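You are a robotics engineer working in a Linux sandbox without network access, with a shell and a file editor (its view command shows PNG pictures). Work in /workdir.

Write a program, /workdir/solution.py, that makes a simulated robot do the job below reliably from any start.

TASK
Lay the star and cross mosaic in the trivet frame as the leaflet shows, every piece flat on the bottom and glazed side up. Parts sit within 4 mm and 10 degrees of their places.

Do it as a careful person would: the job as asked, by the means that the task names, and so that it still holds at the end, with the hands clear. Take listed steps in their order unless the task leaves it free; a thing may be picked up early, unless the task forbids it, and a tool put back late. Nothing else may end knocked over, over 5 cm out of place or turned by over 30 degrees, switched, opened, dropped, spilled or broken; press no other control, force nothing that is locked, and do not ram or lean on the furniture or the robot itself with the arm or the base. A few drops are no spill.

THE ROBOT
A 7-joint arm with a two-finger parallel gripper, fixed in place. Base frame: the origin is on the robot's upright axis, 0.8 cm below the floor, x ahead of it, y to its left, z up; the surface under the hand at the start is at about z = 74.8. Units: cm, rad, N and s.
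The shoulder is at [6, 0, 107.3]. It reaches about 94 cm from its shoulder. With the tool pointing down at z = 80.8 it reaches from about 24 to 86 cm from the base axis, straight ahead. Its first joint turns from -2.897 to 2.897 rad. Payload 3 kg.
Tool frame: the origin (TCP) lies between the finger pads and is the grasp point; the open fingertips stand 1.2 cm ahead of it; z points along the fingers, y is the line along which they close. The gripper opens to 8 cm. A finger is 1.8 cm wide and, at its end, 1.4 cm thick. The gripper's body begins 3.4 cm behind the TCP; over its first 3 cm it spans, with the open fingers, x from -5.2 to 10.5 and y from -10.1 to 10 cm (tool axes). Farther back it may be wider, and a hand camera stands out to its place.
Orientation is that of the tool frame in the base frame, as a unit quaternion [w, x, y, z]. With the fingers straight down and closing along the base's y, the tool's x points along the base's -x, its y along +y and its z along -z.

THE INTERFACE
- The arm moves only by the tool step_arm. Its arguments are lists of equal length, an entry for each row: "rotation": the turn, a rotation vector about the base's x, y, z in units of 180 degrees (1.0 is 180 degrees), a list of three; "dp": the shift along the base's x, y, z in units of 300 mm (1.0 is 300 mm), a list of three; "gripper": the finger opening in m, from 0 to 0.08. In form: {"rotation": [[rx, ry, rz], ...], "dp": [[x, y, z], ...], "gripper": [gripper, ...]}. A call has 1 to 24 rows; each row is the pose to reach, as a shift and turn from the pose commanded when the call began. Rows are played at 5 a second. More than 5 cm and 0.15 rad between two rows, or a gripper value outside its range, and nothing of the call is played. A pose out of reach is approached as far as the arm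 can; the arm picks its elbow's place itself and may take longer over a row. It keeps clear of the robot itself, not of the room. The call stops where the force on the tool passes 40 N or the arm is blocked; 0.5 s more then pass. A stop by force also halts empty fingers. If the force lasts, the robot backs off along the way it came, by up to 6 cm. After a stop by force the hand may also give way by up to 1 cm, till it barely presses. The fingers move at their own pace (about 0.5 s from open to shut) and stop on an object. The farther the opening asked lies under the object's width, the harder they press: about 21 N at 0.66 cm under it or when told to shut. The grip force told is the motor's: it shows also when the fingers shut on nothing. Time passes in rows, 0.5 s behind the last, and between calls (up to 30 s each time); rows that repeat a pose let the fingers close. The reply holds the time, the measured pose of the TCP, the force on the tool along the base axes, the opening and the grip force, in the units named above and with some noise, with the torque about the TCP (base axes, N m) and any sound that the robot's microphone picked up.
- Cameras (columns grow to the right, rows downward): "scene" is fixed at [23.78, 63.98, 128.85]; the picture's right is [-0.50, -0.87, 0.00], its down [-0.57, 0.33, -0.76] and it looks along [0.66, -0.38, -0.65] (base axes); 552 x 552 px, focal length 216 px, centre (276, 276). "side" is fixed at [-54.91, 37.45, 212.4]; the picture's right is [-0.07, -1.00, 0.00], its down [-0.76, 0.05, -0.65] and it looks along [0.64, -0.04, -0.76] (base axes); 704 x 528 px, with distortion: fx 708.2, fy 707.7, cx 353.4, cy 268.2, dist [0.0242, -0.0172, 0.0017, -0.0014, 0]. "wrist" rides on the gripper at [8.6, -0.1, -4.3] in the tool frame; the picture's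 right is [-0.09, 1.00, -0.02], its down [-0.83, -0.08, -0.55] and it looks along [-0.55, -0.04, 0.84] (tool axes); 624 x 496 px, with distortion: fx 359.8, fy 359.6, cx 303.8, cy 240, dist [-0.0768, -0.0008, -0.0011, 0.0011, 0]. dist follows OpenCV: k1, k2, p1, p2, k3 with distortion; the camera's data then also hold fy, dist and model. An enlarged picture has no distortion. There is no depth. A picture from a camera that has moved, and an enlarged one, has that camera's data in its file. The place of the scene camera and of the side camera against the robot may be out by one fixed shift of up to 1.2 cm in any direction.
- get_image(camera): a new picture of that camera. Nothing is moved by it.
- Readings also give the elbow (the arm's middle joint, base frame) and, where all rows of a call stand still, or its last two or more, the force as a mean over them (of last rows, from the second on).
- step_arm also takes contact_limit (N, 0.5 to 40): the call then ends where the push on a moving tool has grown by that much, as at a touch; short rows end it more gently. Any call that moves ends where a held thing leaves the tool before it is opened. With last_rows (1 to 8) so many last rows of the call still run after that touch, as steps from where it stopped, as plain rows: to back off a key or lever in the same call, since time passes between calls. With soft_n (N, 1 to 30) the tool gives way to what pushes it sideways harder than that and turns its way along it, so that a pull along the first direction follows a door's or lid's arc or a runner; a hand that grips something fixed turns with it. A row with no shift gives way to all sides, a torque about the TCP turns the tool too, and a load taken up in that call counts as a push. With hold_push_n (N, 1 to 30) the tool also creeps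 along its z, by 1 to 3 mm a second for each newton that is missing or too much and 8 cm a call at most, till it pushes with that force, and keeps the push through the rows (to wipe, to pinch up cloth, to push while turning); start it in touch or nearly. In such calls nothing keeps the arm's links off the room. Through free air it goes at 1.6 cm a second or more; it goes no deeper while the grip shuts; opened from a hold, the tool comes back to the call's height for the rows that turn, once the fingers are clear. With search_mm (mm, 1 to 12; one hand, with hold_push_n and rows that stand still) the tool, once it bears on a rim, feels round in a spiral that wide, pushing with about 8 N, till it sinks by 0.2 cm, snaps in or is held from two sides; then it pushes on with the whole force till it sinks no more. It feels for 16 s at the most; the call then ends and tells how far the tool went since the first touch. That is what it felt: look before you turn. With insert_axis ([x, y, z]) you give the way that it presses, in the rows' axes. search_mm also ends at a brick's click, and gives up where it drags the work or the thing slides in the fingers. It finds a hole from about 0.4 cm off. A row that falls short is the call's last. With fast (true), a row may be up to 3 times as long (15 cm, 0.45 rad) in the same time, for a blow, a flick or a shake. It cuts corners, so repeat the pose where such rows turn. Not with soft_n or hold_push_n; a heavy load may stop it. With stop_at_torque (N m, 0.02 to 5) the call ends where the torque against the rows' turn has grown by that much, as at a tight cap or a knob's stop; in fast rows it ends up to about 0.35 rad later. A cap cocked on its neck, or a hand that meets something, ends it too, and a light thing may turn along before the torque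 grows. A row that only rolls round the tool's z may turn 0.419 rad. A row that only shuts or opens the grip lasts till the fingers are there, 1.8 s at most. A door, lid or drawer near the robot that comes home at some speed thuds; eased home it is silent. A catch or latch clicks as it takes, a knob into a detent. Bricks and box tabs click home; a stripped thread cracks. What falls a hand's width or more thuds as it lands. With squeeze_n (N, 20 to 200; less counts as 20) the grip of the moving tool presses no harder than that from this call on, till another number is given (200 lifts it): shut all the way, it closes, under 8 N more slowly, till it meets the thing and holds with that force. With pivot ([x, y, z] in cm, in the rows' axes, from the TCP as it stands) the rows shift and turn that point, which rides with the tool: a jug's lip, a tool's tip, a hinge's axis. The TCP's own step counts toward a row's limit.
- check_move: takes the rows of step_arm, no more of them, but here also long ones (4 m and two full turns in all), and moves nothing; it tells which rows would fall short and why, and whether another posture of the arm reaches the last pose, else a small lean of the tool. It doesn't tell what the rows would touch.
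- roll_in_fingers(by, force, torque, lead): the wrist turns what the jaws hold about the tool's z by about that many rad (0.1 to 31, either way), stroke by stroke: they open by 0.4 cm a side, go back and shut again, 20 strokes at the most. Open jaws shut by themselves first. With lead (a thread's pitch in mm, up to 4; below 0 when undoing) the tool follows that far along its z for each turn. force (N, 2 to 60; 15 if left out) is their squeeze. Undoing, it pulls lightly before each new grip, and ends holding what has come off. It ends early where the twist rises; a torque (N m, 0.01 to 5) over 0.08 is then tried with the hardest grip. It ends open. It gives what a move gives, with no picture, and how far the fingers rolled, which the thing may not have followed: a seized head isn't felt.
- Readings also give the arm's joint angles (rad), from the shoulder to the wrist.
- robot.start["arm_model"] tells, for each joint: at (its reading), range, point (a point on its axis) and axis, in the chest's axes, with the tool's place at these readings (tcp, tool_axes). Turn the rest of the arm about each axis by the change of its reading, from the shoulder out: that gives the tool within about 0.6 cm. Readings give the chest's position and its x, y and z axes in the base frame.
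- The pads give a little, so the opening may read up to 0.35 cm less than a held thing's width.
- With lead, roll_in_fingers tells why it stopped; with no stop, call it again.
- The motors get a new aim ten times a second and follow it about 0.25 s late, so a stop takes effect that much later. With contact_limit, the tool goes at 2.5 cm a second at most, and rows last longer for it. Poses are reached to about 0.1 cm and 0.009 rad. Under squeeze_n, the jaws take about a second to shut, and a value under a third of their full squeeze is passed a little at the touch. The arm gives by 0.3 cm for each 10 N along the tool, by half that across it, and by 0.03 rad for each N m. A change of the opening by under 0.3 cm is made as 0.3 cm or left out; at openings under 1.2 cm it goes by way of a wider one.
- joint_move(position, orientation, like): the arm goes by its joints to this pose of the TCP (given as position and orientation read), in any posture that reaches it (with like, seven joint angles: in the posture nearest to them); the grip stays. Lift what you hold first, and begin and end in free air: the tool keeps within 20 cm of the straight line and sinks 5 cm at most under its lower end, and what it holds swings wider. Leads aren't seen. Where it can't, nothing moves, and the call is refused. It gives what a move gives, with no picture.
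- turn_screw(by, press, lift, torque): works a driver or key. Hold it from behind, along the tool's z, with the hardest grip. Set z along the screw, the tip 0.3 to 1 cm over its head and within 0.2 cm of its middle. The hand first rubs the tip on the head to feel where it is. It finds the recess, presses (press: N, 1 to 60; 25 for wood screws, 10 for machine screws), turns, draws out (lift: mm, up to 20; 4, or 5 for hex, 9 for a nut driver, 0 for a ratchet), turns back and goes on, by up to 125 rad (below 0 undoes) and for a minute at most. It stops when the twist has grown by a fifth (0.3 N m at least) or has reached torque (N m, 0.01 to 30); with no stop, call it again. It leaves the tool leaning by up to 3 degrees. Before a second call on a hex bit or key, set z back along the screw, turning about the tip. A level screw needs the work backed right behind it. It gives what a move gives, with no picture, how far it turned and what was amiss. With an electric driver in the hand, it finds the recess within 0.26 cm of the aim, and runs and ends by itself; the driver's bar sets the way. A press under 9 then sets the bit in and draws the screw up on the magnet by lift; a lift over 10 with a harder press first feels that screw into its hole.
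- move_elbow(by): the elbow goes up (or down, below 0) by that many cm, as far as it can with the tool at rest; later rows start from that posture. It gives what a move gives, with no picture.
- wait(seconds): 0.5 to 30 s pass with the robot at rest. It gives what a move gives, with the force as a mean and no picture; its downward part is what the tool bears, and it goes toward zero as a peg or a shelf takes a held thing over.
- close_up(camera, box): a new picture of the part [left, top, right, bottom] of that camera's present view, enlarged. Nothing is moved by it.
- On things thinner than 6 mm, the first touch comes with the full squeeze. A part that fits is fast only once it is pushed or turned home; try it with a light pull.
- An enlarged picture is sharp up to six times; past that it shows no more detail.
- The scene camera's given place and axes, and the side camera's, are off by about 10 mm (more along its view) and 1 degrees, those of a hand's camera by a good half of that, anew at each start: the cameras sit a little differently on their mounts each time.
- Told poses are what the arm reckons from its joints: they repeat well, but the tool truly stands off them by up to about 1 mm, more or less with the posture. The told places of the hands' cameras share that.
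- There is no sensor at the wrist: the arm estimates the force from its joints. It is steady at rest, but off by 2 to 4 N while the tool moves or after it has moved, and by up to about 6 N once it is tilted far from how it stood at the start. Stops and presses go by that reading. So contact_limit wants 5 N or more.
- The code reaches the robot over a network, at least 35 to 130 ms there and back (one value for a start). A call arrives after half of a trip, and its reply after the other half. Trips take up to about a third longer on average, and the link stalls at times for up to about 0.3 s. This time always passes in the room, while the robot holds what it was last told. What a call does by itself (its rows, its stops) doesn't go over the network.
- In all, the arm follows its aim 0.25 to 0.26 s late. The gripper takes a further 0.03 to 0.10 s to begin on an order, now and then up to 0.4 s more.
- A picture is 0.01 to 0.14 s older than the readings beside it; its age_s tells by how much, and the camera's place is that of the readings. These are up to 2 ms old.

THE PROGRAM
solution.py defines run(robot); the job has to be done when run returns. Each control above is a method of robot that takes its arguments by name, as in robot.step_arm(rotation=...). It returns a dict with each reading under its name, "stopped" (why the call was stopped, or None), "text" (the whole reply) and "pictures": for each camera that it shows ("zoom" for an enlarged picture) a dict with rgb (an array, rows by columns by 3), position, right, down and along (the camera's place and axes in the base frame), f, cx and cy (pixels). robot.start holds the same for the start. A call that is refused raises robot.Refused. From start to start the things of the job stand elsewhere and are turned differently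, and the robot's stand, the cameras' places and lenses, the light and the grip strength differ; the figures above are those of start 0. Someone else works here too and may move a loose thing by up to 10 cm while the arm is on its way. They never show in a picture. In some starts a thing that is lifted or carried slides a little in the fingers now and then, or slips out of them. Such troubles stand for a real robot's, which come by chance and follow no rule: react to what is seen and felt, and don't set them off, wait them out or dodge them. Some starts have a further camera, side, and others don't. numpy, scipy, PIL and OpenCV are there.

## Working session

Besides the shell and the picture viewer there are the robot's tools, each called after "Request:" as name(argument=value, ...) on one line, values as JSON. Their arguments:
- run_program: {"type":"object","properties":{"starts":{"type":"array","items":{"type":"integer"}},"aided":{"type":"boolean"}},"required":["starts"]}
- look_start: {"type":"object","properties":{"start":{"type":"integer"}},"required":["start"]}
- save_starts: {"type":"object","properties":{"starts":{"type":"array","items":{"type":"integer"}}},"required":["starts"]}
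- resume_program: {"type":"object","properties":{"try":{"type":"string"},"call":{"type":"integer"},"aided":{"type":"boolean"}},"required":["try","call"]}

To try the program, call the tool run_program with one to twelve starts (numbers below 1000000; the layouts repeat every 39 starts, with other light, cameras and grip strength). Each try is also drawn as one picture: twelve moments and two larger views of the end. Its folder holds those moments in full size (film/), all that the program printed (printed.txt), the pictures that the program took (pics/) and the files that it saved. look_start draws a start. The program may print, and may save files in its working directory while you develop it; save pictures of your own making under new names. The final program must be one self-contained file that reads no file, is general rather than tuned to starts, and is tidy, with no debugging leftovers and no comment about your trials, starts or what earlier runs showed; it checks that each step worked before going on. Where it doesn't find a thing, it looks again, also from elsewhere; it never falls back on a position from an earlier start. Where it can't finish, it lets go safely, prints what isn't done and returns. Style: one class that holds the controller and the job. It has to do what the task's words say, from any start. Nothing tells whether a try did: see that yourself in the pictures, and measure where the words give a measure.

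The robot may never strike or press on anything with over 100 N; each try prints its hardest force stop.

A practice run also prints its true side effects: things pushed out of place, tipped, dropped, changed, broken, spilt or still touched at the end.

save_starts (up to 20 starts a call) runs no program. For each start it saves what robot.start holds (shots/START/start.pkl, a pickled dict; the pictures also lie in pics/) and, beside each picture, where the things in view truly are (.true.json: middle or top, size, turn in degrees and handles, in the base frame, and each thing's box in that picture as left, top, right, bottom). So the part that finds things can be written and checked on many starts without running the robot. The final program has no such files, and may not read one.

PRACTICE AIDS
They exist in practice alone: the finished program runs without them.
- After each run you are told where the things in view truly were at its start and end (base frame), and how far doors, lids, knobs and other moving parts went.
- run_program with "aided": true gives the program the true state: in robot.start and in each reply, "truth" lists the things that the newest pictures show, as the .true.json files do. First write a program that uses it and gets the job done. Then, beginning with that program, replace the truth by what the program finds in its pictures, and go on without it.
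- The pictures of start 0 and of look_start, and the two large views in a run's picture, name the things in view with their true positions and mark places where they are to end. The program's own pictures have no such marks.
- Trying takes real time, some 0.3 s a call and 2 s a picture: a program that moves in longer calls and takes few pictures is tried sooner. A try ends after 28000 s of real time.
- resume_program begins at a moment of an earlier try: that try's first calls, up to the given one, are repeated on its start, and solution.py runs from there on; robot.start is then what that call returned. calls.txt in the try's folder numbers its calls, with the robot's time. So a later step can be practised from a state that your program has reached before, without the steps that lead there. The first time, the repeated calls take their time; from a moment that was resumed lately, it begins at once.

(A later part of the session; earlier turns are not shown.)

```bash
cd /workdir && cat dev/parts/a_geometry.py dev/parts/b_vision.py
```

```text
"""Lay the star and cross mosaic in the trivet frame as the leaflet shows.

Lengths are in cm and angles in rad. A pose is a 4 x 4 matrix in the base frame; that of a
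thing also carries its size. A stance is a pose of the tool as [x, y, z, yaw, lean, roll].
"""
import functools
import itertools
from types import SimpleNamespace

import cv2
import numpy as np
from scipy import fft, ndimage
from scipy.optimize import least_squares, minimize
from scipy.spatial import cKDTree
from scipy.spatial.transform import Rotation

DEG = np.pi / 180

# ---------------------------------------------------------------------------- the kit
# Nominal measures. The kit's true size is one common factor, which is measured.
PITCH = 6.4
THICK = 1.2
FEET, FLOOR, RIM = 0.22, 0.8, 1.6
GLAZE_BEVEL = (0.05, 0.11)      # inset and height
FOOT_BEVEL = (0.1, 0.38)
WOOD_BEVEL = (0.04, 0.04)
TIP, NOTCH, NECK, ARM, JOINT = 3.059, 2.341, 2.222, 0.837, 0.1


def turned(points, angle):
    """Plane points turned about the origin."""
    c, s = np.cos(angle), np.sin(angle)
    return np.asarray(points, float) @ np.array([[c, s], [-s, c]])


OUTLINE = {
    'star': np.array([turned([NOTCH if k % 2 else TIP, 0], k * 22.5 * DEG) for k in range(16)]),
    'cross': np.vstack([turned([(TIP, 0), (NECK, ARM), (ARM, ARM), (ARM, NECK)], k * 90 * DEG)
                        for k in range(4)]),
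    'edge': np.array([(JOINT - TIP, JOINT), (TIP - JOINT, JOINT), (NECK, ARM), (ARM, ARM),
                      (ARM, NECK), (0, TIP), (-ARM, NECK), (-ARM, ARM), (-NECK, ARM)]),
    'corner': np.array([(JOINT, JOINT), (TIP - JOINT, JOINT), (NECK, ARM), (ARM, ARM),
                        (ARM, NECK), (JOINT, TIP - JOINT)]),
    'frame': np.array([(-7.7, -7.7), (-1.7, -7.7), (-1.7, -14.7), (1.7, -14.7), (1.7, -7.7),
                       (7.7, -7.7), (7.7, 7.7), (-7.7, 7.7)]),
}
WELL = 6.5 * np.array([(-1, -1), (-1, 1), (1, 1), (1, -1)])
SYMMETRY = {'star': 8, 'cross': 4, 'edge': 1, 'corner': 1, 'frame': 1}
MIDDLE = {'star': (0, 0), 'cross': (0, 0), 'edge': (0, 1.1), 'corner': (1.0, 1.0)}


# ---------------------------------------------------------------------------- geometry
def wrapped(angle, period=2 * np.pi):
    return (angle + period / 2) % period - period / 2


def level_pose(x, y, z, yaw, size=1.0):
    pose = np.diag([size, size, size, 1.0])
    pose[:2, :2] = size * turned(np.eye(2), yaw).T
    pose[:3, 3] = x, y, z
    return pose


def offset_pose(offset):
    """The pose for a shift and a rotation vector, six numbers in all."""
    pose = np.eye(4)
    pose[:3, :3] = Rotation.from_rotvec(offset[3:6]).as_matrix()
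    pose[:3, 3] = offset[:3]
    return pose


def yaw_of(pose):
    return np.arctan2(pose[1, 0], pose[0, 0])


def carried(pose, points):
    """Points given in a pose's own axes, seen from outside."""
    return np.asarray(points, float) @ pose[:3, :3].T + pose[:3, 3]


def at_height(points, z):
    points = np.asarray(points, float)
    return np.concatenate([points, np.broadcast_to(z, points.shape[:-1])[..., None]], axis=-1)


def along_outline(polygon, step, trim=0.0):
    """Points along a polygon, short of its corners by trim, and the normals to their right."""
    points, normals = [], []
    for a, b in zip(polygon, np.roll(polygon, -1, axis=0)):
        length = np.linalg.norm(b - a)
        way = (b - a) / length
        count = max(1, round((length - 2 * trim) / step))
        points.append(a + np.outer(trim + (np.arange(count) + 0.5) * (length - 2 * trim) / count, way))
        normals.append(np.tile([way[1], -way[0]], (count, 1)))
    return np.vstack(points), np.vstack(normals)


def depth_in(polygon, points):
    """How far each point lies inside a polygon; below zero outside."""
    contour = np.asarray(polygon, np.float32)[:, :2].copy()
    return np.array([cv2.pointPolygonTest(contour, (float(p[0]), float(p[1])), True) for p in points])


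def ring_of(kind, pose, z=0.0):
    """The corners of a thing's outline, at a height over its underside."""
    return carried(pose, at_height(OUTLINE[kind], z))


def middle_of(kind, pose):
    return carried(pose, [*MIDDLE[kind], THICK])


def apart(kind, pose, other):
    """How far the farthest corner of a thing moves between two poses."""
    return np.linalg.norm(ring_of(kind, pose, THICK) - ring_of(kind, other, THICK), axis=1).max()


def plane_grid(centre, half, cell):
    ticks = np.arange(-half, half, cell)
    return np.dstack(np.meshgrid(ticks + centre[0], ticks + centre[1]))


@functools.cache
def top_of(kind):
    """Points all over a thing's upper side, in its own axes."""
    cells = plane_grid((0, 0), 15, 0.75).reshape(-1, 2)
    points = np.vstack([along_outline(OUTLINE[kind], 0.3)[0], cells[depth_in(OUTLINE[kind], cells) > 0.2]])
    if kind != 'frame':
        return at_height(points, THICK)
    return np.vstack([at_height(points, np.where(depth_in(WELL, points) > 0, FLOOR, RIM)),
                      at_height(along_outline(WELL, 0.3)[0], RIM)])


# ---------------------------------------------------------------------------- pictures
def camera_pose(picture):
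    pose = np.eye(4)
    axes = np.column_stack([picture['right'], picture['down'], picture['along']])
    pose[:3, :3] = Rotation.from_matrix(axes).as_matrix()
    pose[:3, 3] = picture['position']
    return pose


def make_view(picture, correction):
    """A picture with its camera. Its colours are logarithms: brightness, warmth, greenness."""
    r, g, b = np.moveaxis(np.log(picture['rgb'].astype(np.float32) + 12), 2, 0)
    dist = picture.get('dist')
    told = camera_pose(picture)
    return SimpleNamespace(
        colours=np.dstack([(r + g + b) / 3, r - b, 1.5 * (g - (r + b) / 2)]),
        hidden=np.zeros(r.shape, np.uint8), told=told, pose=told @ correction,
        focal=np.array([picture['f'], picture.get('fy', picture['f'])]),
        centre=np.array([picture['cx'], picture['cy']]) - 0.5,
        dist=np.zeros(5) if dist is None else np.asarray(dist, float))


def to_pixels(view, seen):
    """Pixels of points given in the camera's axes."""
    depth = np.maximum(seen[..., 2], 0.05)
    x, y = seen[..., 0] / depth, seen[..., 1] / depth
    k1, k2, p1, p2, k3 = view.dist
    r2 = np.minimum(x * x + y * y, 2.5)
    gain = 1 + r2 * (k1 + r2 * (k2 + r2 * k3)) + np.clip(2 * (p1 * y + p2 * x), -0.05, 0.05)
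    return np.stack([x * gain + p2 * r2, y * gain + p1 * r2], axis=-1) * view.focal + view.centre


def project(view, points):
    return to_pixels(view, carried(np.linalg.inv(view.pose), points))


def sample(image, pixels):
    grid = np.clip(pixels, -9, 9999).astype(np.float32).reshape(len(pixels), -1, 2)
    values = cv2.remap(image, grid, None, cv2.INTER_LINEAR, borderMode=cv2.BORDER_REPLICATE)
    return values.reshape(pixels.shape[:-1] + image.shape[2:])


def in_sight(hidden, pixels):
    rows, columns = hidden.shape
    inside = np.all((pixels > 3) & (pixels < [columns - 4, rows - 4]), axis=-1)
    return inside & (sample(hidden, pixels) == 0)


def paint_solid(mask, view, bottom, top, margin):
    """Mark in mask what a prism between two polygons covers."""
    low, high = (np.clip(project(view, ring), -5000, 5000).round().astype(np.int32)
                 for ring in (bottom, top))
    walls = np.stack([low, high, np.roll(high, 1, axis=0), np.roll(low, 1, axis=0)], axis=1)
    for face in [high, *walls]:
        cv2.fillPoly(mask, [face], 255)
        cv2.polylines(mask, [face], True, 255, 2 * margin + 1)


def from_above(view, grid, z):
    """The colours of a level grid of points, and which of them the view shows."""
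    pixels = project(view, at_height(grid, z))
    return sample(cv2.GaussianBlur(view.colours, (0, 0), 0.6), pixels), in_sight(view.hidden, pixels)


def match_outline(view, kind, centre, half, shapes, cell, least):
    """Poses round a point at which the kind's top would have the edges in a view, best first.

    Each shape is a pose that sizes and tilts the thing.
    """
    half = fft.next_fast_len(int(2 * half / cell)) * cell / 2 - 1e-6
    grid = plane_grid(centre, half, cell)
    colours, shown = from_above(view, grid, centre[2])
    down, across = np.gradient(cv2.GaussianBlur(colours, (0, 0), 0.8), axis=(0, 1))
    field = ((across + 1j * down) ** 2).sum(axis=2)
    spectrum = fft.fft2((shown * field / (np.abs(field) + 0.035 ** 2)).astype(np.complex64))
    points, normals = along_outline(OUTLINE[kind], cell)
    if kind == 'frame':
        points, normals = map(np.vstack, zip((points, normals), along_outline(WELL, 2 * cell)))
    middle = points.mean(axis=0)
    period = 2 * np.pi / SYMMETRY[kind]
    turns = int(np.ceil(period * np.linalg.norm(points - middle, axis=1).mean() / (1.6 * cell)))
    trials = [shape @ level_pose(0, 0, 0, turn * period / turns) for shape in shapes for turn in range(turns)]
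    best = np.zeros(shown.shape, np.float32)
    winner = np.zeros(shown.shape, int)
    for index, trial in enumerate(trials):
        columns, rows = np.round((middle - points) @ trial[:2, :2].T / cell).astype(int).T
        facing = normals @ np.linalg.inv(trial[:2, :2]) @ [1, -1j]
        stencil = np.zeros(shown.shape, np.complex64)
        np.add.at(stencil, (rows, columns), (facing / np.abs(facing)) ** 2 / len(points))
        score = fft.ifft2(spectrum * fft.fft2(stencil)).real
        winner[score > best] = index
        np.maximum(best, score, out=best)
    peaks = np.argwhere((best == ndimage.maximum_filter(best, 5)) & (best > least))
    from_top = level_pose(*-middle, -(RIM if kind == 'frame' else THICK), 0)
    return [level_pose(*grid[peak], centre[2], 0) @ trials[winner[peak]] @ from_top
            for peak in sorted(map(tuple, peaks), key=lambda peak: -best[peak])]


def sized(sizes):
    return [level_pose(0, 0, 0, 0, size) for size in sizes]


def sight_of(view, kind, covers=(), walls=True):
    """A thing of some kind in a view, partly covered by the pieces given as (kind, pose)."""
    hidden = view.hidden.copy()
    for cover, pose in covers:
        paint_solid(hidden, view, ring_of(cover, pose), ring_of(cover, pose, THICK), 3)
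    return SimpleNamespace(view=view, kind=kind, hidden=hidden, walls=walls)


def visible_edges(kind, eye, walls):
    """The edges of a thing that show from eye, in its own axes; without walls, its top's alone.

    Gives points, the directions of the edges there, and a point of the face behind each.
    """
    if kind == 'frame':
        points, normals = along_outline(OUTLINE[kind], 0.4, 0.3)
        foot, top, (top_inset, top_drop), (foot_inset, foot_rise) = FEET, RIM, WOOD_BEVEL, WOOD_BEVEL
    else:
        points, normals = along_outline(OUTLINE[kind], 0.14, 0.15)
        foot, top, (top_inset, top_drop), (foot_inset, foot_rise) = 0, THICK, GLAZE_BEVEL, FOOT_BEVEL
    slant = ((eye[:2] - points) * normals).sum(axis=1) / max(eye[2] - top, 0.5)
    upper = np.where((-slant * top_drop > top_inset)[:, None],
                     at_height(points - top_inset * normals, top), at_height(points, top - top_drop))
    lower = np.where((slant * foot_rise > foot_inset)[:, None],
                     at_height(points - foot_inset * normals, foot), at_height(points, foot + foot_rise))
    open_wall = (slant > 0.25) & walls
    for share in (0.5, 1.0):
        ray = points + (eye[:2] - points) * share * top / max(eye[2], top)
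        open_wall &= depth_in(OUTLINE[kind], ray) < 0
    ways = at_height(turned(normals, np.pi / 2), 0)
    face = at_height(points - 0.25 * normals, top)
    if kind == 'frame':
        inner, inward = along_outline(WELL, 0.4, 0.3)
        clear = open_wall | (slant < 0.01)
        wall = at_height(points, 0.4 * top)
        parts = [(upper[clear], ways[clear], face[clear]),
                 (at_height(inner, top - top_drop), at_height(turned(inward, np.pi / 2), 0),
                  at_height(inner - 0.25 * inward, top))]
    else:
        wall = at_height(points, 0.55 * top)
        parts = [(upper, ways, np.where(open_wall[:, None], wall, face))]
    parts.append((lower[open_wall], ways[open_wall], wall[open_wall]))
    return [np.vstack(column) for column in zip(*parts)]


def find_edges(sight, to_camera, reach):
    """Search the picture, within reach of a thing's visible edges, for where they truly run."""
    view, hidden = sight.view, sight.hidden
    points, ways, faces = visible_edges(sight.kind, np.linalg.inv(to_camera)[:3, 3], sight.walls)
    pixels, ahead, behind = (to_pixels(view, carried(to_camera, p))
                             for p in (points, points + 0.01 * ways, faces))
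    ways = (ahead - pixels) / np.linalg.norm(ahead - pixels, axis=1, keepdims=True)
    normals = turned(ways, np.pi / 2)
    normals[((behind - pixels) * normals).sum(axis=1) > 0] *= -1
    per_cm = view.focal[0] / np.maximum(carried(to_camera, points)[:, 2], 4)
    step = np.maximum(0.5, 0.012 * per_cm)
    span = np.maximum(reach * per_cm, 1.5) / step
    ticks = np.arange(-int(span.max()) - 6, int(span.max()) + 7)
    spots = pixels[:, None, None] + step[:, None, None, None] * (
        ticks[:, None, None] * normals[:, None, None] + np.arange(-4, 5, 2)[:, None] * ways[:, None, None])
    profiles = sample(view.colours, spots).mean(axis=2)
    slope = np.linalg.norm(ndimage.gaussian_filter1d(profiles, 1.2, axis=1, order=1), axis=2)
    before, after = np.roll(slope, 1, axis=1), np.roll(slope, -1, axis=1)
    unlike = np.linalg.norm(np.roll(profiles, 5, axis=1) - sample(view.colours, behind)[:, None], axis=2)
    merit = (slope ** 2 / (slope ** 2 + 0.04 ** 2) / (1 + (unlike / 0.35) ** 2)
             * np.clip(1.15 - 0.5 * (ticks / span[:, None]) ** 2, 0, 1)
             * ((slope > before) & (slope >= after) & (np.abs(ticks) <= span[:, None])))
    peak = np.arange(len(points)), merit.argmax(axis=1)
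    fine = 0.5 * (after - before)[peak] / np.maximum((2 * slope - before - after)[peak], 1e-6)
    shown = in_sight(hidden, pixels) & in_sight(hidden, behind)
    targets = pixels + ((ticks[peak[1]] + np.clip(fine, -1, 1)) * step)[:, None] * normals
    weights = np.clip((slope[peak] - 0.008) / 0.02, 0, 1) * (merit[peak] > 0)
    return SimpleNamespace(points=points, normals=normals, targets=targets, per_cm=per_cm, shown=shown,
                           weights=weights * shown * in_sight(hidden, targets))


def fit_edges(sights, to_cameras, spread, reaches):
    """Fit some numbers, of about the given spread round zero, to the edges in pictures.

    to_cameras(numbers) gives the thing's pose in the camera of each sight. Gives the numbers,
    and for each sight the share of its edges that could be seen and of those that agree.
    """
    spread = np.asarray(spread, float)
    numbers = np.zeros(len(spread))

    def misses(values):
        return [((to_pixels(s.view, carried(pose, e.points)) - e.targets) * e.normals).sum(axis=1) / e.per_cm
                for s, pose, e in zip(sights, to_cameras(values * spread), edges)]

    for reach in reaches:
        edges = [find_edges(sight, pose, reach) for sight, pose in zip(sights, to_cameras(numbers * spread))]
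        weights = np.concatenate([e.weights for e in edges])
        miss = np.concatenate(misses(numbers))
        slopes = np.column_stack([(np.concatenate(misses(numbers + d)) - miss) / 1e-3
                                  for d in 1e-3 * np.eye(len(spread))])
        change = np.zeros(len(spread))
        for slack in reach * np.array([1, 0.6, 0.4, 0.3, 0.25, 0.2, 0.2]):
            trust = weights / (1 + ((miss + slopes @ change) / slack) ** 2) ** 2 / 0.08 ** 2
            change = -np.linalg.solve((slopes.T * trust) @ slopes + np.eye(len(spread)),
                                      (slopes.T * trust) @ miss + numbers)
        numbers = numbers + change
    seen = [e.shown.mean() for e in edges]
    agree = [(e.weights * (np.abs(m) < np.maximum(0.06, 1 / e.per_cm))).sum() / max(e.shown.sum(), 1)
             for e, m in zip(edges, misses(numbers))]
    return numbers * spread, np.array(seen), np.array(agree)
```

```bash
cd /workdir && cat dev/parts/c_things.py dev/parts/d_hand.py; cat dev/show.py
```

```text
# ---------------------------------------------------------------------------- things in pictures
SLIDING = (0.5, 0.5, 0, 0, 0, 0.1)
TUMBLING = (0.5, 0.5, 0.5, 0.2, 0.2, 0.15)


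def fit_pose(sights, pose, spread, reaches):
    """Fit a thing's pose, free by spread along and about its own axes. Gives pose, seen and agree."""
    to_cameras = [np.linalg.inv(sight.view.pose) @ pose for sight in sights]
    offset, seen, agree = fit_edges(sights, lambda d: [p @ offset_pose(d) for p in to_cameras], spread, reaches)
    return pose @ offset_pose(offset), seen.mean(), agree.mean()


def glaze_of(view, kind, pose):
    """A piece's colour, how uneven that is, and how it differs from what lies round it."""
    points, normals = along_outline(OUTLINE[kind], 0.2, 0.3)
    inside, outside = (sample(view.colours, project(view, carried(pose, at_height(points + side * normals, THICK))))
                       for side in (-0.33, 0.33))
    colour = np.median(inside, axis=0)
    return (colour, np.percentile(np.linalg.norm(inside - colour, axis=1), 70),
            np.percentile(np.linalg.norm(outside - colour, axis=1), 20))


def name_by_glaze(kind, tint):
    """What a piece of this kind is, given its colour less the table's; None if it can't be one."""
    brightness, warmth, green = tint
    if kind == 'star':
        return 'yellow star' if warmth > 0.08 else 'blue star'
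    fits = {'cross': warmth < -0.05 and green > 0.05,
            'edge': brightness > 0 and abs(warmth) < 0.3 and abs(green) < 0.18,
            'corner': green > 0.08 + 0.6 * abs(warmth + 0.08) - 0.02}[kind]
    return kind if fits else None


def piece_at(view, kind, pose, ground):
    """The piece that a view shows at a pose, if its colour fits; vivid tells how sure its name is."""
    tint = glaze_of(view, kind, pose)[0] - ground
    name = name_by_glaze(kind, tint)
    return name and SimpleNamespace(kind=kind, name=name, pose=pose, vivid=abs(tint[1] - 0.08), grip=None)


def find_pieces(view, kind, centre, half, size, table_colour):
    """The pieces of a kind that lie flat on the table, within half of a point on it."""
    pieces = []
    for pose in match_outline(view, kind, centre + [0, 0, THICK * size], half, sized([size]), 0.16, 0.45)[:150]:
        ground = table_colour(view, pose[:2, 3])
        if piece_at(view, kind, pose, ground):
            pose, seen, agree = fit_pose([sight_of(view, kind)], pose, SLIDING, (0.3, 0.2, 0.15))
            _, uneven, contrast = glaze_of(view, kind, pose)
            if seen > 0.85 and agree > (0.7 if contrast > 2 * uneven + 0.08 else 0.88):
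                pieces.append(piece_at(view, kind, pose, ground))
    return [piece for piece in pieces if piece]


def find_tumbled(views, kind, centre, half, size, table_colour):
    """The pieces of a kind round a point, at any height and tilt, best first. The first view is a steep one."""
    shapes = sized([size])
    shapes += [offset_pose([0, 0, 0, *turned([35 * DEG, 0], axis * DEG), 0]) @ shapes[0] for axis in (0, 45, 90, 135)]
    ground = table_colour(views[0], centre[:2])
    sights = [sight_of(view, kind, walls=False) for view in views]
    matches = [pose for pose in match_outline(views[0], kind, centre, half, shapes, 0.14, 0.4)[:200]
               if piece_at(views[0], kind, pose, ground)]
    found = []
    for match in matches[:12]:
        top = middle_of(kind, match)
        mirror = np.diag([1, 1, -1, 1])
        other_way = level_pose(*top, 0) @ mirror @ level_pose(*-top, 0) @ match @ level_pose(0, 0, 2 * THICK, 0) @ mirror
        ray = (views[0].pose[:3, 3] - top) / (views[0].pose[2, 3] - top[2])
        fits = [fit_pose(sights, level_pose(*(rise * ray), 0) @ pose, TUMBLING, (0.45, 0.35, 0.25, 0.15))
                for rise in (-1, 0, 1) for pose in (match, other_way)[:1 + (apart(kind, match, other_way) > 0.1)]]
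        pose, seen, agree = fit_pose(sights, max(fits, key=lambda fit: fit[2])[0], TUMBLING, (0.4, 0.25, 0.15, 0.1))
        if seen > 0.6 and agree > 0.72:
            found.append((agree, piece_at(views[0], kind, pose, ground)))
    return [piece for _, piece in sorted(found, key=lambda fit: -fit[0]) if piece]


# The leaflet's sheet in its own measure: 90 wide, 64 high, from the top left.
SHEET = np.array([90, 64])
SHEET_LEAN = 30 * DEG
SHEET_STARS = {(-1, 1): (74.4, 43.6), (1, 1): (80.9, 43.6), (-1, -1): (74.4, 50.1), (1, -1): (80.9, 50.1)}
SHEET_STAR_STEPS = [(85.1, 9.2), (20.2, 37.4)]


def sheet_sketch():
    """How dark and how colourful the leaflet is, whatever the colours of its stars."""
    sketch = np.zeros((640, 900, 2), np.float32)
    trivet = np.array([(70, 140), (215, 163), (183, 290), (125, 280), (113, 333), (80, 327), (92, 275), (38, 265)])
    for shift, tone in [((0, 0), (0.9, 0.7)), ((218, 0), (0.3, 0.3)), ((432, 0), (0.3, 0.3)),
                        ((648, 0), (0.5, 0.5)), ((0, 284), (0.5, 0.5)), ((432, 252), (1.0, 0.8))]:
        cv2.fillPoly(sketch, [trivet + shift], tone)
    for left, top, right, bottom, tone in [(30, 14, 755, 54, (0.5, 0)), (236, 415, 450, 627, (0.5, 0.6)),
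                                           (700, 392, 853, 545, (1.0, 0.8)), (762, 545, 795, 614, (0.9, 0.7)),
                                           (674, 352, 875, 376, (0.4, 0))]:
        cv2.rectangle(sketch, (left, top), (right, bottom), tone, -1)
    for step in range(6):
        left, top = 22 + 216 * (step % 4), 68 + 282 * (step // 4)
        cv2.rectangle(sketch, (left, top), (left + 26, top + 48), (0.9, 0), -1)
        cv2.circle(sketch, (left + 181, top + 24), 22, (0.2, 0.1) if step == 2 else (0.8, 0.8), -1)
    return cv2.resize(sketch, tuple(SHEET), interpolation=cv2.INTER_AREA)


def on_sheet(stand, z, spots):
    """Base points of spots on the leaflet. Its stand is the middle of its foot, yaw and width."""
    x, y, yaw, width = stand
    across, up = np.moveaxis((np.asarray(spots) - SHEET * [0.5, 1]) * [1, -1] * width / SHEET[0], -1, 0)
    return carried(level_pose(x, y, z, yaw), np.stack([across, up * np.sin(SHEET_LEAN), up * np.cos(SHEET_LEAN)], -1))


def find_leaflet(view, z):
    """The stand at which a leaflet on the table at height z fits a view best, and how well."""
    colourful = np.linalg.norm(view.colours[..., 1:] - np.median(view.colours[..., 1:], axis=(0, 1)), axis=2)
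    tones = np.dstack([-view.colours[..., 0], colourful]).astype(np.float32)
    sketch = sheet_sketch()
    spots = np.dstack(np.meshgrid(np.arange(SHEET[0]), np.arange(SHEET[1]))) + 0.5

    def matcher(every):
        picture = cv2.GaussianBlur(tones, (0, 0), every * view.focal[0] / 280)
        wanted = cv2.GaussianBlur(sketch, (0, 0), 0.4 * every)[2:-1:every, 2:-1:every]
        wanted = wanted - wanted.mean(axis=(0, 1))

        def mismatch(stand):
            got = sample(picture, project(view, on_sheet(stand, z, spots[2:-1:every, 2:-1:every])))
            got -= got.mean(axis=(0, 1))
            return -float((got * wanted).sum() / np.sqrt(((got ** 2 + 0.003).sum()) * (wanted ** 2).sum()))
        return mismatch

    def polished(mismatch, stand):
        simplex = stand + np.vstack([np.zeros(4), np.diag([1.5, 1.5, 0.08, 2])])
        return minimize(mismatch, stand, method='Nelder-Mead',
                        options={'initial_simplex': simplex, 'xatol': 0.02, 'fatol': 1e-4})

    heading = np.arctan2(view.pose[1, 2], view.pose[0, 2])
    stands = [np.array([*(view.pose[:2, 3] + turned([ahead, aside], heading)), heading + (turn - 90) * DEG, 43])
              for ahead in range(18, 70, 4) for aside in range(-30, 31, 3) for turn in (-36, -12, 12, 36)]
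    rough = matcher(4)
    best = min((polished(rough, stand) for stand in sorted(stands, key=rough)[:8]), key=lambda r: r.fun)
    best = polished(matcher(1), best.x)
    return best.x, -best.fun


def read_stars(view, stand, z):
    """The star that the leaflet shows in each quarter of the frame, and the order of their steps."""
    def name_at(spot):
        patch = project(view, on_sheet(stand, z, plane_grid(spot, 1.3, 0.5)))
        warmth = np.median(sample(view.colours, patch)[..., 1]) - paper
        return 'yellow star' if warmth > 0.3 else 'blue star' if warmth < -0.3 else None

    title = project(view, on_sheet(stand, z, np.linspace((3, 3), (87, 3), 80)))
    paper = np.median(sample(view.colours, title)[:, 1])
    return {quarter: name_at(spot) for quarter, spot in SHEET_STARS.items()}, [name_at(s) for s in SHEET_STAR_STEPS]


def map_table(views, grid, z, frame):
    """Which cells of a grid are bare table in some view, and which lie within the table's edges."""
    ring = carried(frame, at_height(along_outline(OUTLINE['frame'] * 1.35, 0.5)[0], 0))
    round_frame = [sample(view.colours, pixels)[in_sight(view.hidden, pixels)]
                   for view in views for pixels in [project(view, ring)]]
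    colour = np.median(np.vstack(round_frame), axis=0)
    bare = np.zeros(grid.shape[:2], bool)
    shown = bare.copy()
    for view in views:
        colours, seen = from_above(view, grid, z)
        tint = cv2.medianBlur(colours, 3) - colour
        seen &= np.linalg.norm(grid - view.pose[:2, 3], axis=2) < 1.4 * (view.pose[2, 3] - z)
        rough = ndimage.morphological_gradient(tint[..., 0], 3) > 0.16
        bare |= ndimage.binary_opening(seen & ~rough & (tint[..., 0] > -0.6)
                                       & (np.linalg.norm(tint[..., 1:], axis=2) < 0.12), np.ones((3, 3)))
        shown |= seen
    labels, _ = ndimage.label(bare)
    near_frame = bare & (np.linalg.norm(grid - frame[:2, 3], axis=2) < 16)
    bare = labels == np.bincount(labels[near_frame], minlength=1).argmax()
    top = np.zeros(bare.shape, np.uint8)
    cv2.fillConvexPoly(top, cv2.convexHull(cv2.findNonZero(bare.astype(np.uint8))), 1)
    return bare, shown & (top > 0)


# ---------------------------------------------------------------------------- the hand
SHOULDER = np.array([6.0, 0.0, 107.3])
FLANGE, FINGERTIP = 20.7, 1.24     # behind and ahead of the TCP
FINGER_HALF_WIDTH = 0.9
FINGER_THICK = 1.45
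# The rail, the box at its back, the camera, the wrist and the fingers, as boxes in the tool's axes.
HAND = np.array([[(-2.6, -10.4, -12.5), (2.6, 10.4, -3.4)], [(-5.3, -2.0, -9.0), (0.0, 2.0, -3.4)],
                 [(0.0, -2.8, -10.0), (11.6, 2.8, -3.2)], [(-7.5, -8.0, -30.0), (6.0, 8.0, -10.0)],
                 [(-1.0, -2.5, -3.4), (1.0, 2.5, FINGERTIP)]])
BODY = HAND[:3]
BODY_CORNERS = np.array([corner for box in BODY for corner in itertools.product(*box.T)])


def azimuth(point):
    return np.arctan2(point[1] - SHOULDER[1], point[0] - SHOULDER[0])


def round_shoulder(radius, angle):
    return SHOULDER[:2] + turned([radius, 0], angle)


def tool_pose(stance):
    """At yaw 0 the hand's camera is on the robot's side; a lean above 0 lowers it."""
    pose = level_pose(*stance[:3], 0)
    pose[:3, :3] = Rotation.from_euler('ZXY', [stance[3], stance[5], np.pi - stance[4]]).as_matrix()
    return pose


def stance_of(pose):
    """The stance for a tool pose, its yaw counted from the middle of the wrist's range."""
    middle = azimuth(pose[:3, 3]) + 45 * DEG
    yaw = middle + wrapped(np.arctan2(-pose[0, 1], pose[1, 1]) - middle)
    return np.array([*pose[:3, 3], yaw, np.arctan2(-pose[2, 0], -pose[2, 2]), np.arcsin(pose[2, 1])])


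def stance_with(spot, point, angles):
    """The stance with these angles that brings a spot of the tool to a point."""
    return np.r_[point - carried(tool_pose(np.r_[0, 0, 0, angles]), spot), angles]


def holding(pose, grip):
    """The stance at which a piece in this grip has the given pose."""
    return stance_of(pose @ np.linalg.inv(grip.held))


def raised(stance, by):
    return stance + [0, 0, by, 0, 0, 0]


def read_pose(reading):
    pose = np.eye(4)
    pose[:3, :3] = Rotation.from_quat(np.roll(reading['orientation'], -1)).as_matrix()
    pose[:3, 3] = reading['position']
    return pose


def strain(stance):
    """A cost for coming near the end of the arm's reach or of the wrist's range; 100 beyond."""
    pointing = tool_pose(stance)[:3, 2]
    flange = stance[:3] - FLANGE * pointing - SHOULDER
    stretch = np.hypot(flange @ pointing, np.linalg.norm(np.cross(flange, pointing)) - 8.8)
    twist = abs(stance[3] - azimuth(stance) - 45 * DEG) / DEG
    beyond = stretch > 71.2 or twist > 160 or np.linalg.norm(stance[:2]) < 30
    return 100 * beyond + max(stretch - 69.5, 0) + max(twist - 140, 0) / 10


def room(boxes, stance, points):
    """The least distance from points to boxes that ride on the tool; below 0 inside."""
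    seen = carried(np.linalg.inv(tool_pose(stance)), points)[:, None]
    beyond = np.maximum(boxes[:, 0] - seen, seen - boxes[:, 1])
    distances = np.linalg.norm(np.maximum(beyond, 0), axis=2) + np.minimum(beyond.max(axis=2), 0)
    return distances.min(initial=99)


def crowding(distance, wanted, least):
    """A cost for having less room than wanted; 100 more under the least."""
    return 100 * (distance < least) + 8 * max((wanted - distance) / (wanted - least), 0) ** 2


def finger_boxes(narrow, wide):
    """The space that the fingers sweep between two openings."""
    inner, outer = narrow / 2, wide / 2 + FINGER_THICK
    return np.array([[(-FINGER_HALF_WIDTH, low, -3.4), (FINGER_HALF_WIDTH, high, FINGERTIP)]
                     for low, high in ((inner, outer), (-outer, -inner))])


def grips_of(kind, size):
    """The ways to hold a piece by the upper half of its walls: its pose in the tool, width, cost."""
    leg = (JOINT + ARM) / 2
    # A place, the tool's yaw, a cost, and the way in which the fingers keep off the piece's other arm.
    places = {'corner': [((ARM, leg), 0, 0, (1, 0)), ((leg, ARM), 90, 0, (0, 1)),
                         ((ARM, leg), 180, 5, (1, 0)), ((leg, ARM), 270, 5, (0, 1))],
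              'edge': [((0, ARM), 90, 0, (0, 1)), ((0, ARM), 270, 3, (0, 1)),
                       ((0, (JOINT + TIP) / 2), 0, 0.5, (0, 0)), ((0, (JOINT + TIP) / 2), 180, 0.5, (0, 0))],
              'star': [((0, 0), 22.5 + 45 * k, 0, (0, 0)) for k in range(8)],
              'cross': [((0, 0), 45 + 90 * k, 0, (0, 0)) for k in range(4)]}[kind]
    outline = along_outline(OUTLINE[kind], 0.02)[0] * size
    grips = []
    for (place, yaw, cost, way), lean in itertools.product(places, np.array([0, 10, 25, -10, -20, -28, -35]) * DEG):
        height = max(THICK * size - 0.55, 0.22 + FINGER_HALF_WIDTH * abs(np.sin(lean)))
        over_arm = max(lean * (turned([1, 0], yaw * DEG) @ way), 0)
        off = 0.22 + FINGER_HALF_WIDTH / np.cos(over_arm) + (THICK * size - height) * np.tan(over_arm)
        spot = np.multiply(place, size) + np.multiply(way, off)
        along, across = turned(outline - spot, -yaw * DEG).T
        tool = tool_pose(stance_with([0, 0, FINGERTIP], np.r_[spot, height], [yaw * DEG, lean, 0]))
        grips.append(SimpleNamespace(held=np.linalg.inv(tool) @ level_pose(0, 0, 0, 0, size),
                                     width=np.ptp(across[np.abs(along) < FINGER_HALF_WIDTH]),
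                                     cost=cost + 4 * abs(lean) + 25 * lean ** 2))
    return grips


def paint_fingers(view, tool, gap, length):
    """Mark in a view what the fingers hide, down to this length ahead of the TCP."""
    for side in (-1, 1):
        tip, root = (carried(tool, [(x * half, side * (gap / 2 + y * thick), z)
                                    for x, y in ((-1, 0), (1, 0), (1, 1), (-1, 1))])
                     for half, thick, z in ((FINGER_HALF_WIDTH, FINGER_THICK, length), (1.1, 3.0, -3.6)))
        paint_solid(view.hidden, view, tip, root, round(view.focal[0] / 100))


# show.py RUN ncols scale i j k ... : views of a run with the frame/held/laid outlines drawn
exec(open('/workdir/dev/lib.py').read())
def vw(p):
    v=make_view(p['picture'],p['correction']); v.tool=p['tool']; v.gap=p['gap']; paint_fingers(v,v.tool,v.gap,0.6 if p['held'] else FINGERTIP); return v
def loadrun(r): return pickle.load(open(glob.glob('/workdir/runs/%s*/log.pkl'%r)[0] if '_' not in r else '/workdir/runs/%s/log.pkl'%r,'rb'))
if __name__=='__main__' and sys.argv[0].endswith('show.py'):
    P,S=loadrun(sys.argv[1]); k=float(sys.argv[3]); ims=[]
    for a in sys.argv[4:]:
        i=int(a.rstrip('d')); p=P[i]; im=cv2.resize(p['picture']['rgb'][...,::-1],None,fx=k*624/p['picture']['rgb'].shape[1],fy=k*624/p['picture']['rgb'].shape[1],interpolation=cv2.INTER_AREA)
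        kk=im.shape[1]/p['picture']['rgb'].shape[1]
        if a.endswith('d'):
            v=vw(p); cov=p['laid']+([(p['held'][0],p['tool']@p['held'][1])] if p['held'] else [])
            draw(im,v,'frame',p['frame'],kk,sight=sight_of(v,'frame',cov))
            for kind,pose in cov: draw(im,v,kind,pose,kk)
        im=cv2.resize(im,(int(624*k),int(496*k))); cv2.putText(im,str(i),(4,18),0,0.6,(0,255,255),2); ims.append(im)
    sheet(ims,int(sys.argv[2]))
```

```bash
cd /workdir && grep -v '   move\|   fit\|   snap\|set_fingers' runs/016_start8/log.txt | cut -c1-230 | sed -n 1,110p
```

```text
   2.9 c3 find_frame -> None P(53.24 26.55 74.36 y-32.7 t0.0) 0.96
   6.6 c6 read_leaflet -> view1 [65.9  41.24 -0.78 45.16] [blue star, blue star, yellow star, yellow star]
  29.2 c19 fit_mount -> True 4 P(0.19 -0.25 0.09 y-0.2 t0.7) P(53.42 26.88 73.65 y-33.7 t0.0) 0.9427
  40.1 c23 !! STOP S(53.42 26.88 74.75 y69.5 l0.0 r0.0) at S(53.48 26.90 75.65 y69.6 l0.0 r0.0) stopped in row 17: the force on the tool changed by as much as was asked; the commanded pose now lies on the row's line, as far along 
  41.3 c24 touch_floor -> 74.41
  43.2 c27 fit_mount -> True 5 P(0.21 -0.26 0.08 y-0.2 t0.7) P(53.42 26.88 73.66 y-33.7 t0.0) 0.9432
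  74.1 c51 survey -> None 13 blblcococococrededededyeye [0.72, 0.97, 0.94, 0.56] 1507
  84.7 c54 locate_frame -> True P(53.42 26.85 73.65 y-33.7 t0.0)
  84.7 c54 view_frame -> view15
  84.7 c54 plan [<corner P(44.53 9.31 73.66 y34.6 t0.0)>, <corner P(52.18 0.10 73.66 y88.6 t0.0)>, <corner P(52.97 8.55 73.66 y161.8 t0.0)>, <corner P(76.75 12.19 73.66 y-33.9 t0.0)>] -> [<corner P(44.53 9.31 73.66 y34.6 t0.0)>, <
 101.3 c63 take <corner P(44.47 9.38 73.66 y34.7 t0.0)> <P(1.91 0.44 1.82 y-90.0 t0.0) 0.70 0.00> -> True
 106.1 c67 measure_held -> True P(1.92 0.45 1.80 y-89.8 t0.4)
 107.4 c69 locate_frame -> True P(53.45 26.87 73.67 y-33.7 t0.0)
 115.2 c76 lower S(46.51 26.54 76.23 y56.5 l0.4 r-0.0) 0.31 -> True off mm [-0.29 -0.1   0.15]
 119.0 c79 lay <corner P(-6.40 -6.40 0.80 y0.0 t0.0)> P(-6.40 -6.40 0.80 y0.0 t0.0) -> True
 120.1 c81 locate_frame -> True P(53.44 26.87 73.69 y-33.7 t0.0)
 120.1 c81 inspect <corner P(-6.40 -6.40 0.80 y0.0 t0.0)> [view20] -> None RES P(0.08 0.09 -0.00 y-0.4 t0.0) FIT [ 0.82  0.89  0.    0.    0.   -0.07] [1.] [1.]
 120.1 c81 plan [<corner P(52.18 0.10 73.66 y88.6 t0.0)>, <corner P(76.75 12.19 73.66 y-33.9 t0.0)>, <corner P(53.08 8.55 73.66 y162.2 t0.0)>] -> [<corner P(52.18 0.10 73.66 y88.6 t0.0)>, <P(1.91 -0.44 1.82 y180.0 t0.0) 0.70 0.00>
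 130.4 c88 note_mishap S(51.82 2.01 75.48 y88.2 l0.0 r0.0) -> None
 133.5 c90 take <corner P(52.20 0.08 73.66 y88.2 t0.0)> <P(1.91 -0.44 1.82 y180.0 t0.0) 0.70 0.00> -> False
 140.4 c97 locate_frame -> False P(53.44 26.87 73.69 y-33.7 t0.0)
 140.4 c97 notice_tumbled [view22, view23] corner [51.29  1.06 74.86] -> None [<corner P(76.75 12.19 73.66 y-33.9 t0.0)>, <corner P(59.29 -0.12 73.66 y98.2 t0.0)>, <corner P(53.12 8.49 73.66 y161.8 t0.0)>]
 140.4 c97 look_for corner [51.29  1.06 74.79] -> None
 140.4 c97 plan [<corner P(76.75 12.19 73.66 y-33.9 t0.0)>, <corner P(59.29 -0.12 73.66 y98.2 t0.0)>, <corner P(53.12 8.49 73.66 y161.8 t0.0)>] -> [<corner P(76.75 12.19 73.66 y-33.9 t0.0)>, <P(1.91 -0.44 1.82 y180.0 t0.0) 0.70 0.
 156.3 c106 take <corner P(76.65 12.12 73.66 y-33.2 t0.0)> <P(1.91 -0.44 1.82 y180.0 t0.0) 0.70 0.00> -> True
 161.6 c110 measure_held -> True P(1.93 -0.45 1.83 y179.9 t0.3)
 162.9 c112 locate_frame -> True P(53.39 26.88 73.67 y-33.7 t0.0)
 170.5 c119 lower S(55.76 20.35 76.26 y56.2 l0.3 r0.0) 0.28 -> True off mm [ 0.28 -0.14  0.56]
 174.4 c122 lay <corner P(6.40 -6.40 0.80 y90.0 t0.0)> P(6.40 -6.40 0.80 y90.0 t0.0) -> True
 175.5 c124 locate_frame -> True P(53.41 26.91 73.68 y-33.7 t0.0)
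 175.5 c124 inspect <corner P(-6.40 -6.40 0.80 y0.0 t0.0)> [view28] -> None RES P(0.11 0.06 -0.00 y-0.2 t0.0) FIT [ 1.06  0.58  0.    0.    0.   -0.03] [1.] [0.87]
 175.5 c124 inspect <corner P(6.40 -6.40 0.80 y90.0 t0.0)> [view28] -> None RES P(0.16 0.15 -0.00 y0.1 t0.0) FIT [1.55 1.54 0.   0.   0.   0.01] [1.] [1.]
 186.0 c130 slide <corner P(6.40 -6.40 0.80 y90.0 t0.0)> P(55.04 18.74 74.44 y56.4 t0.0) P(55.08 18.54 74.44 y56.3 t0.0) -> True
 187.1 c132 locate_frame -> True P(53.41 26.91 73.67 y-33.7 t0.0)
 187.1 c132 inspect <corner P(-6.40 -6.40 0.80 y0.0 t0.0)> [view29] -> None RES P(0.12 0.08 -0.00 y-0.6 t0.0) FIT [ 1.2   0.82  0.    0.    0.   -0.11] [1.] [0.9]
 187.1 c132 inspect <corner P(6.40 -6.40 0.80 y90.0 t0.0)> [view29] -> None RES P(0.00 0.06 -0.00 y0.5 t0.0) FIT [0.02 0.63 0.   0.   0.   0.08] [1.] [0.98]
 187.1 c132 plan [<corner P(59.29 -0.12 73.66 y98.2 t0.0)>, <corner P(53.12 8.49 73.66 y161.8 t0.0)>] -> [<corner P(53.12 8.49 73.66 y161.8 t0.0)>, <P(1.91 -0.44 1.82 y180.0 t0.0) 0.70 0.00>, <corner P(6.40 6.40 0.80 y180.0 t0.0)>
 202.5 c141 take <corner P(52.99 8.55 73.66 y162.4 t0.0)> <P(1.91 -0.44 1.82 y180.0 t0.0) 0.70 0.00> -> True
 208.6 c146 measure_held -> True P(1.91 -0.44 1.84 y180.0 t0.2)
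 209.9 c148 locate_frame -> True P(53.38 26.87 73.67 y-33.6 t0.0)
 217.9 c155 lower S(59.92 29.24 76.26 y146.3 l0.2 r0.0) 0.28 -> True off mm [ 0.4  -0.02  0.29]
 221.7 c158 lay <corner P(6.40 6.40 0.80 y180.0 t0.0)> P(6.40 6.40 0.80 y180.0 t0.0) -> True
 222.8 c160 locate_frame -> True P(53.41 26.87 73.65 y-33.7 t0.0)
 222.8 c160 inspect <corner P(-6.40 -6.40 0.80 y0.0 t0.0)> [view34] -> None RES P(0.01 0.00 -0.00 y-1.1 t0.0) FIT [ 0.14  0.04  0.    0.    0.   -0.19] [1.] [0.92]
 222.8 c160 inspect <corner P(6.40 -6.40 0.80 y90.0 t0.0)> [view34] -> None RES P(-0.01 0.12 -0.00 y-0.4 t0.0) FIT [-0.12  1.22  0.    0.    0.   -0.07] [1.] [0.85]
 222.8 c160 inspect <corner P(6.40 6.40 0.80 y180.0 t0.0)> [view34] -> None RES P(0.08 -0.06 -0.00 y0.6 t0.0) FIT [ 0.78 -0.58  0.    0.    0.    0.11] [1.] [1.]
 222.8 c160 plan [<corner P(59.29 -0.12 73.66 y98.2 t0.0)>] -> [<corner P(59.29 -0.12 73.66 y98.2 t0.0)>, <P(1.91 0.44 1.82 y-90.0 t0.0) 0.70 0.00>, <corner P(-6.40 6.40 0.80 y-90.0 t0.0)>, P(-6.40 6.40 0.80 y-90.0 t0.0)]
 235.2 c168 take <corner P(59.28 -0.18 73.66 y97.8 t0.0)> <P(1.91 0.44 1.82 y-90.0 t0.0) 0.70 0.00> -> True
 247.0 c175 measure_held -> True P(2.04 0.45 2.04 y-89.7 t4.4)
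 248.2 c177 locate_frame -> True P(53.42 26.82 73.67 y-33.7 t0.0)
 256.4 c184 lower S(53.33 33.61 76.30 y-33.4 l-4.4 r-0.0) 0.31 -> True off mm [-0.2  -0.16 -0.3 ]
 260.4 c187 lay <corner P(-6.40 6.40 0.80 y-90.0 t0.0)> P(-6.40 6.40 0.80 y-90.0 t0.0) -> True
 261.5 c189 locate_frame -> True P(53.41 26.86 73.65 y-33.7 t0.0)
 261.5 c189 inspect <corner P(-6.40 -6.40 0.80 y0.0 t0.0)> [view39] -> None RES P(0.18 -0.01 -0.00 y1.3 t0.0) FIT [ 1.82 -0.11  0.    0.    0.    0.22] [1.] [0.98]
 261.5 c189 inspect <corner P(6.40 -6.40 0.80 y90.0 t0.0)> [view39] -> None RES None FIT [0.05 1.31 0.   0.   0.   0.01] [1.] [0.68]
 261.5 c189 inspect <corner P(6.40 6.40 0.80 y180.0 t0.0)> [view39] -> None RES P(0.08 -0.06 -0.00 y0.6 t0.0) FIT [ 0.15 -0.33  0.    0.    0.    0.02] [0.65] [1.]
 261.5 c189 inspect <corner P(-6.40 6.40 0.80 y-90.0 t0.0)> [view39] -> None RES P(0.04 0.30 -0.00 y-0.3 t0.0) FIT [ 0.43  3.03  0.    0.    0.   -0.05] [1.] [1.]
 265.3 c192 locate_frame -> True P(53.42 26.85 73.65 y-33.7 t0.0)
 265.3 c192 view_frame -> view40
 268.2 c195 inspect <corner P(-6.40 -6.40 0.80 y0.0 t0.0)> [view40, view41] -> None RES P(0.09 0.09 -0.00 y-0.3 t0.0) FIT [ 0.87  0.93  0.16  0.35  0.02 -0.05] [1. 1.] [1. 1.]
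 268.2 c195 inspect <corner P(6.40 -6.40 0.80 y90.0 t0.0)> [view40, view41] -> None RES P(-0.07 0.07 -0.00 y-0.4 t0.0) FIT [-0.72  0.73 -1.07  0.19 -0.1  -0.06] [1. 1.] [0.97 1.  ]
 268.2 c195 inspect <corner P(6.40 6.40 0.80 y180.0 t0.0)> [view40, view41] -> None RES P(0.11 -0.03 -0.00 y1.2 t0.0) FIT [ 1.08 -0.3  -0.19  0.13 -0.59  0.22] [1. 1.] [0.95 0.98]
 268.2 c195 inspect <corner P(-6.40 6.40 0.80 y-90.0 t0.0)> [view40, view41] -> None RES None FIT [ 2.66  0.85  5.44 -0.26 -0.86  0.11] [1. 1.] [0.73 0.94]
 268.2 c195 notice_tumbled [view40, view41] corner [53.42 26.85 73.65] -> None [<corner P(51.89 35.04 74.56 y-123.5 t1.0)>]
 268.2 c195 review [corner] -> None
 268.2 c195 plan [<corner P(51.89 35.04 74.56 y-123.5 t1.0)>] -> [<corner P(51.89 35.04 74.56 y-123.5 t1.0)>, <P(1.91 0.44 1.82 y-90.0 t0.0) 0.70 0.00>, <corner P(-6.40 6.40 0.80 y-90.0 t0.0)>, P(-6.40 6.40 0.80 y-90.0 t0.0)]
 278.9 c202 take <corner P(51.87 35.06 74.53 y-123.8 t0.8)> <P(1.91 0.44 1.82 y-90.0 t0.0) 0.70 0.00> -> True
 281.7 c206 measure_held -> True P(1.89 0.44 2.03 y-90.1 t1.1)
 283.0 c208 locate_frame -> True P(53.41 26.82 73.66 y-33.7 t0.0)
 291.1 c215 lower S(53.10 33.75 76.40 y-33.9 l-1.1 r0.0) 0.16 -> True off mm [-0.09 -0.23 -0.15]
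 295.1 c218 lay <corner P(-6.40 6.40 0.80 y-90.0 t0.0)> P(-6.40 6.40 0.80 y-90.0 t0.0) -> True
 296.2 c220 locate_frame -> True P(53.42 26.84 73.65 y-33.7 t0.0)
 296.2 c220 inspect <corner P(-6.40 -6.40 0.80 y0.0 t0.0)> [view46] -> None RES P(0.18 -0.01 -0.00 y1.3 t0.0) FIT [ 1.76 -0.12  0.    0.    0.    0.23] [1.] [0.98]
 296.2 c220 inspect <corner P(6.40 -6.40 0.80 y90.0 t0.0)> [view46] -> None RES P(0.01 0.10 -0.00 y0.5 t0.0) FIT [0.15 1.04 0.   0.   0.   0.09] [1.] [0.81]
 296.2 c220 inspect <corner P(6.40 6.40 0.80 y180.0 t0.0)> [view46] -> None RES P(0.11 -0.03 -0.00 y1.2 t0.0) FIT [-0.22 -0.35  0.    0.    0.    0.03] [0.85] [1.]
 296.2 c220 inspect <corner P(-6.40 6.40 0.80 y-90.0 t0.0)> [view46] -> None RES P(0.11 0.09 -0.00 y-1.4 t0.0) FIT [ 1.07  0.93  0.    0.    0.   -0.25] [1.] [1.]
 296.2 c220 plan [<edge P(28.36 35.73 73.66 y70.3 t0.0)>, <edge P(13.99 43.57 73.66 y7.6 t0.0)>, <edge P(48.15 41.90 73.66 y91.8 t0.0)>, <edge P(60.12 12.01 73.66 y41.1 t0.0)>] -> [<edge P(28.36 35.73 73.66 y70.3 t0.0)>, <P(1.91 -
 314.5 c230 take <edge P(28.27 35.80 73.66 y70.4 t0.0)> <P(1.91 -0.00 1.82 y-90.0 t0.0) 1.58 0.00> -> True
 320.9 c235 measure_held -> True P(1.90 0.01 1.79 y-89.8 t0.2)
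 322.2 c237 locate_frame -> True P(53.42 26.89 73.68 y-33.7 t0.0)
 330.0 c242 !! STOP S(51.12 23.49 76.14 y56.5 l-0.2 r-0.0) at S(51.15 23.52 76.19 y56.3 l-0.1 r-0.1) stopped in row 15: the force on the tool changed by as much as was asked; the commanded pose now lies on the row's line, as far a
 332.2 c245 lower S(51.12 23.45 76.22 y56.5 l-0.2 r-0.0) -0.08 -> True off mm [0.26 0.68 0.51]
 336.2 c248 lay <edge P(0.00 -6.40 0.80 y0.0 t0.0)> P(0.00 -6.40 0.80 y0.0 t0.0) -> True
 337.3 c250 locate_frame -> True P(53.41 26.89 73.67 y-33.6 t0.0)
 337.3 c250 inspect <corner P(-6.40 -6.40 0.80 y0.0 t0.0)> [view51] -> None RES P(0.06 0.06 -0.00 y-0.5 t0.0) FIT [ 0.6   0.61  0.    0.    0.   -0.09] [1.] [1.]
 337.3 c250 inspect <corner P(6.40 -6.40 0.80 y90.0 t0.0)> [view51] -> None RES P(0.03 0.04 -0.00 y-0.1 t0.0) FIT [ 0.26  0.4   0.    0.    0.   -0.02] [1.] [1.]
 337.3 c250 inspect <corner P(6.40 6.40 0.80 y180.0 t0.0)> [view51] -> None RES P(0.11 -0.03 -0.00 y1.2 t0.0) FIT [ 0.2  -1.35  0.    0.    0.    0.04] [0.66] [0.98]
 337.3 c250 inspect <corner P(-6.40 6.40 0.80 y-90.0 t0.0)> [view51] -> None RES P(0.11 0.09 -0.00 y-1.4 t0.0) FIT [ 0.33  0.43  0.    0.    0.   -0.22] [0.65] [1.]
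 337.3 c250 inspect <edge P(0.00 -6.40 0.80 y0.0 t0.0)> [view51] -> None RES P(-0.02 0.02 -0.00 y-0.2 t0.0) FIT [-0.22  0.22  0.    0.    0.   -0.03] [1.] [1.]
 337.3 c250 plan [<edge P(13.99 43.57 73.66 y7.6 t0.0)>, <edge P(48.15 41.90 73.66 y91.8 t0.0)>, <edge P(60.12 12.01 73.66 y41.1 t0.0)>] -> [<edge P(48.15 41.90 73.66 y91.8 t0.0)>, <P(1.91 -0.00 1.82 y-90.0 t0.0) 1.58 0.00>, <edge
 353.6 c259 take <edge P(48.12 41.86 73.66 y91.4 t0.0)> <P(1.91 -0.00 1.82 y-90.0 t0.0) 1.58 0.00> -> True
 365.2 c266 measure_held -> True P(1.87 -0.00 2.07 y-89.9 t4.9)
 366.4 c268 locate_frame -> True P(53.42 26.88 73.65 y-33.7 t0.0)
 375.0 c275 lower S(50.09 29.10 76.31 y-33.6 l-4.9 r-0.0) -0.08 -> True off mm [ 0.28 -0.12  1.09]
 379.0 c278 lay <edge P(-6.40 0.00 0.80 y-90.0 t0.0)> P(-6.40 0.00 0.80 y-90.0 t0.0) -> True
 380.1 c280 locate_frame -> True P(53.43 26.87 73.65 y-33.7 t0.0)
 380.1 c280 inspect <corner P(-6.40 -6.40 0.80 y0.0 t0.0)> [view56] -> None RES P(0.12 0.03 -0.00 y-0.2 t0.0) FIT [ 1.17  0.26  0.    0.    0.   -0.03] [1.] [1.]
 380.1 c280 inspect <corner P(6.40 -6.40 0.80 y90.0 t0.0)> [view56] -> None RES P(0.03 0.04 -0.00 y-0.1 t0.0) FIT [-0.67  0.27  0.    0.    0.    0.03] [0.26] [1.]
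 380.1 c280 inspect <corner P(6.40 6.40 0.80 y180.0 t0.0)> [view56] -> None RES P(0.11 -0.03 -0.00 y1.2 t0.0) FIT [-1.39 -0.3   0.    0.    0.   -0.01] [0.13] [1.]
 380.1 c280 inspect <corner P(-6.40 6.40 0.80 y-90.0 t0.0)> [view56] -> None RES P(0.05 0.12 -0.00 y-1.0 t0.0) FIT [ 0.53  1.2   0.    0.    0.   -0.17] [1.] [1.]
 380.1 c280 inspect <edge P(0.00 -6.40 0.80 y0.0 t0.0)> [view56] -> None RES P(-0.06 0.01 -0.00 y-0.1 t0.0) FIT [-0.57  0.13  0.    0.    0.   -0.01] [1.] [0.84]
 380.1 c280 inspect <edge P(-6.40 0.00 0.80 y-90.0 t0.0)> [view56] -> None RES P(-0.05 -0.01 -0.00 y-0.1 t0.0) FIT [-0.48 -0.12  0.    0.    0.   -0.02] [1.] [0.95]
 380.1 c280 plan [<edge P(13.99 43.57 73.66 y7.6 t0.0)>, <edge P(60.12 12.01 73.66 y41.1 t0.0)>] -> [<edge P(60.12 12.01 73.66 y41.1 t0.0)>, <P(1.91 -0.00 1.82 y-90.0 t0.0) 1.58 0.00>, <edge P(6.40 -0.00 0.80 y90.0 t0.0)>, P(6.40 
 396.8 c289 take <edge P(60.07 12.08 73.66 y41.0 t0.0)> <P(1.91 -0.00 1.82 y-90.0 t0.0) 1.58 0.00> -> True
 400.6 c293 measure_held -> True P(1.94 0.00 1.83 y-89.8 t0.2)
 401.8 c295 locate_frame -> True P(53.40 26.88 73.66 y-33.6 t0.0)
 410.6 c302 lower S(56.80 24.61 76.24 y146.6 l-0.2 r-0.0) -0.08 -> True off mm [ 0.78 -0.3   1.01]
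 414.4 c305 lay <edge P(6.40 -0.00 0.80 y90.0 t0.0)> P(6.40 -0.00 0.80 y90.0 t0.0) -> True
 415.5 c307 locate_frame -> True P(53.41 26.87 73.65 y-33.7 t0.0)
 415.5 c307 inspect <corner P(-6.40 -6.40 0.80 y0.0 t0.0)> [view61] -> None RES P(0.12 0.03 -0.00 y-0.2 t0.0) FIT [-0.84  0.47  0.    0.    0.   -0.09] [0.6] [0.81]
```

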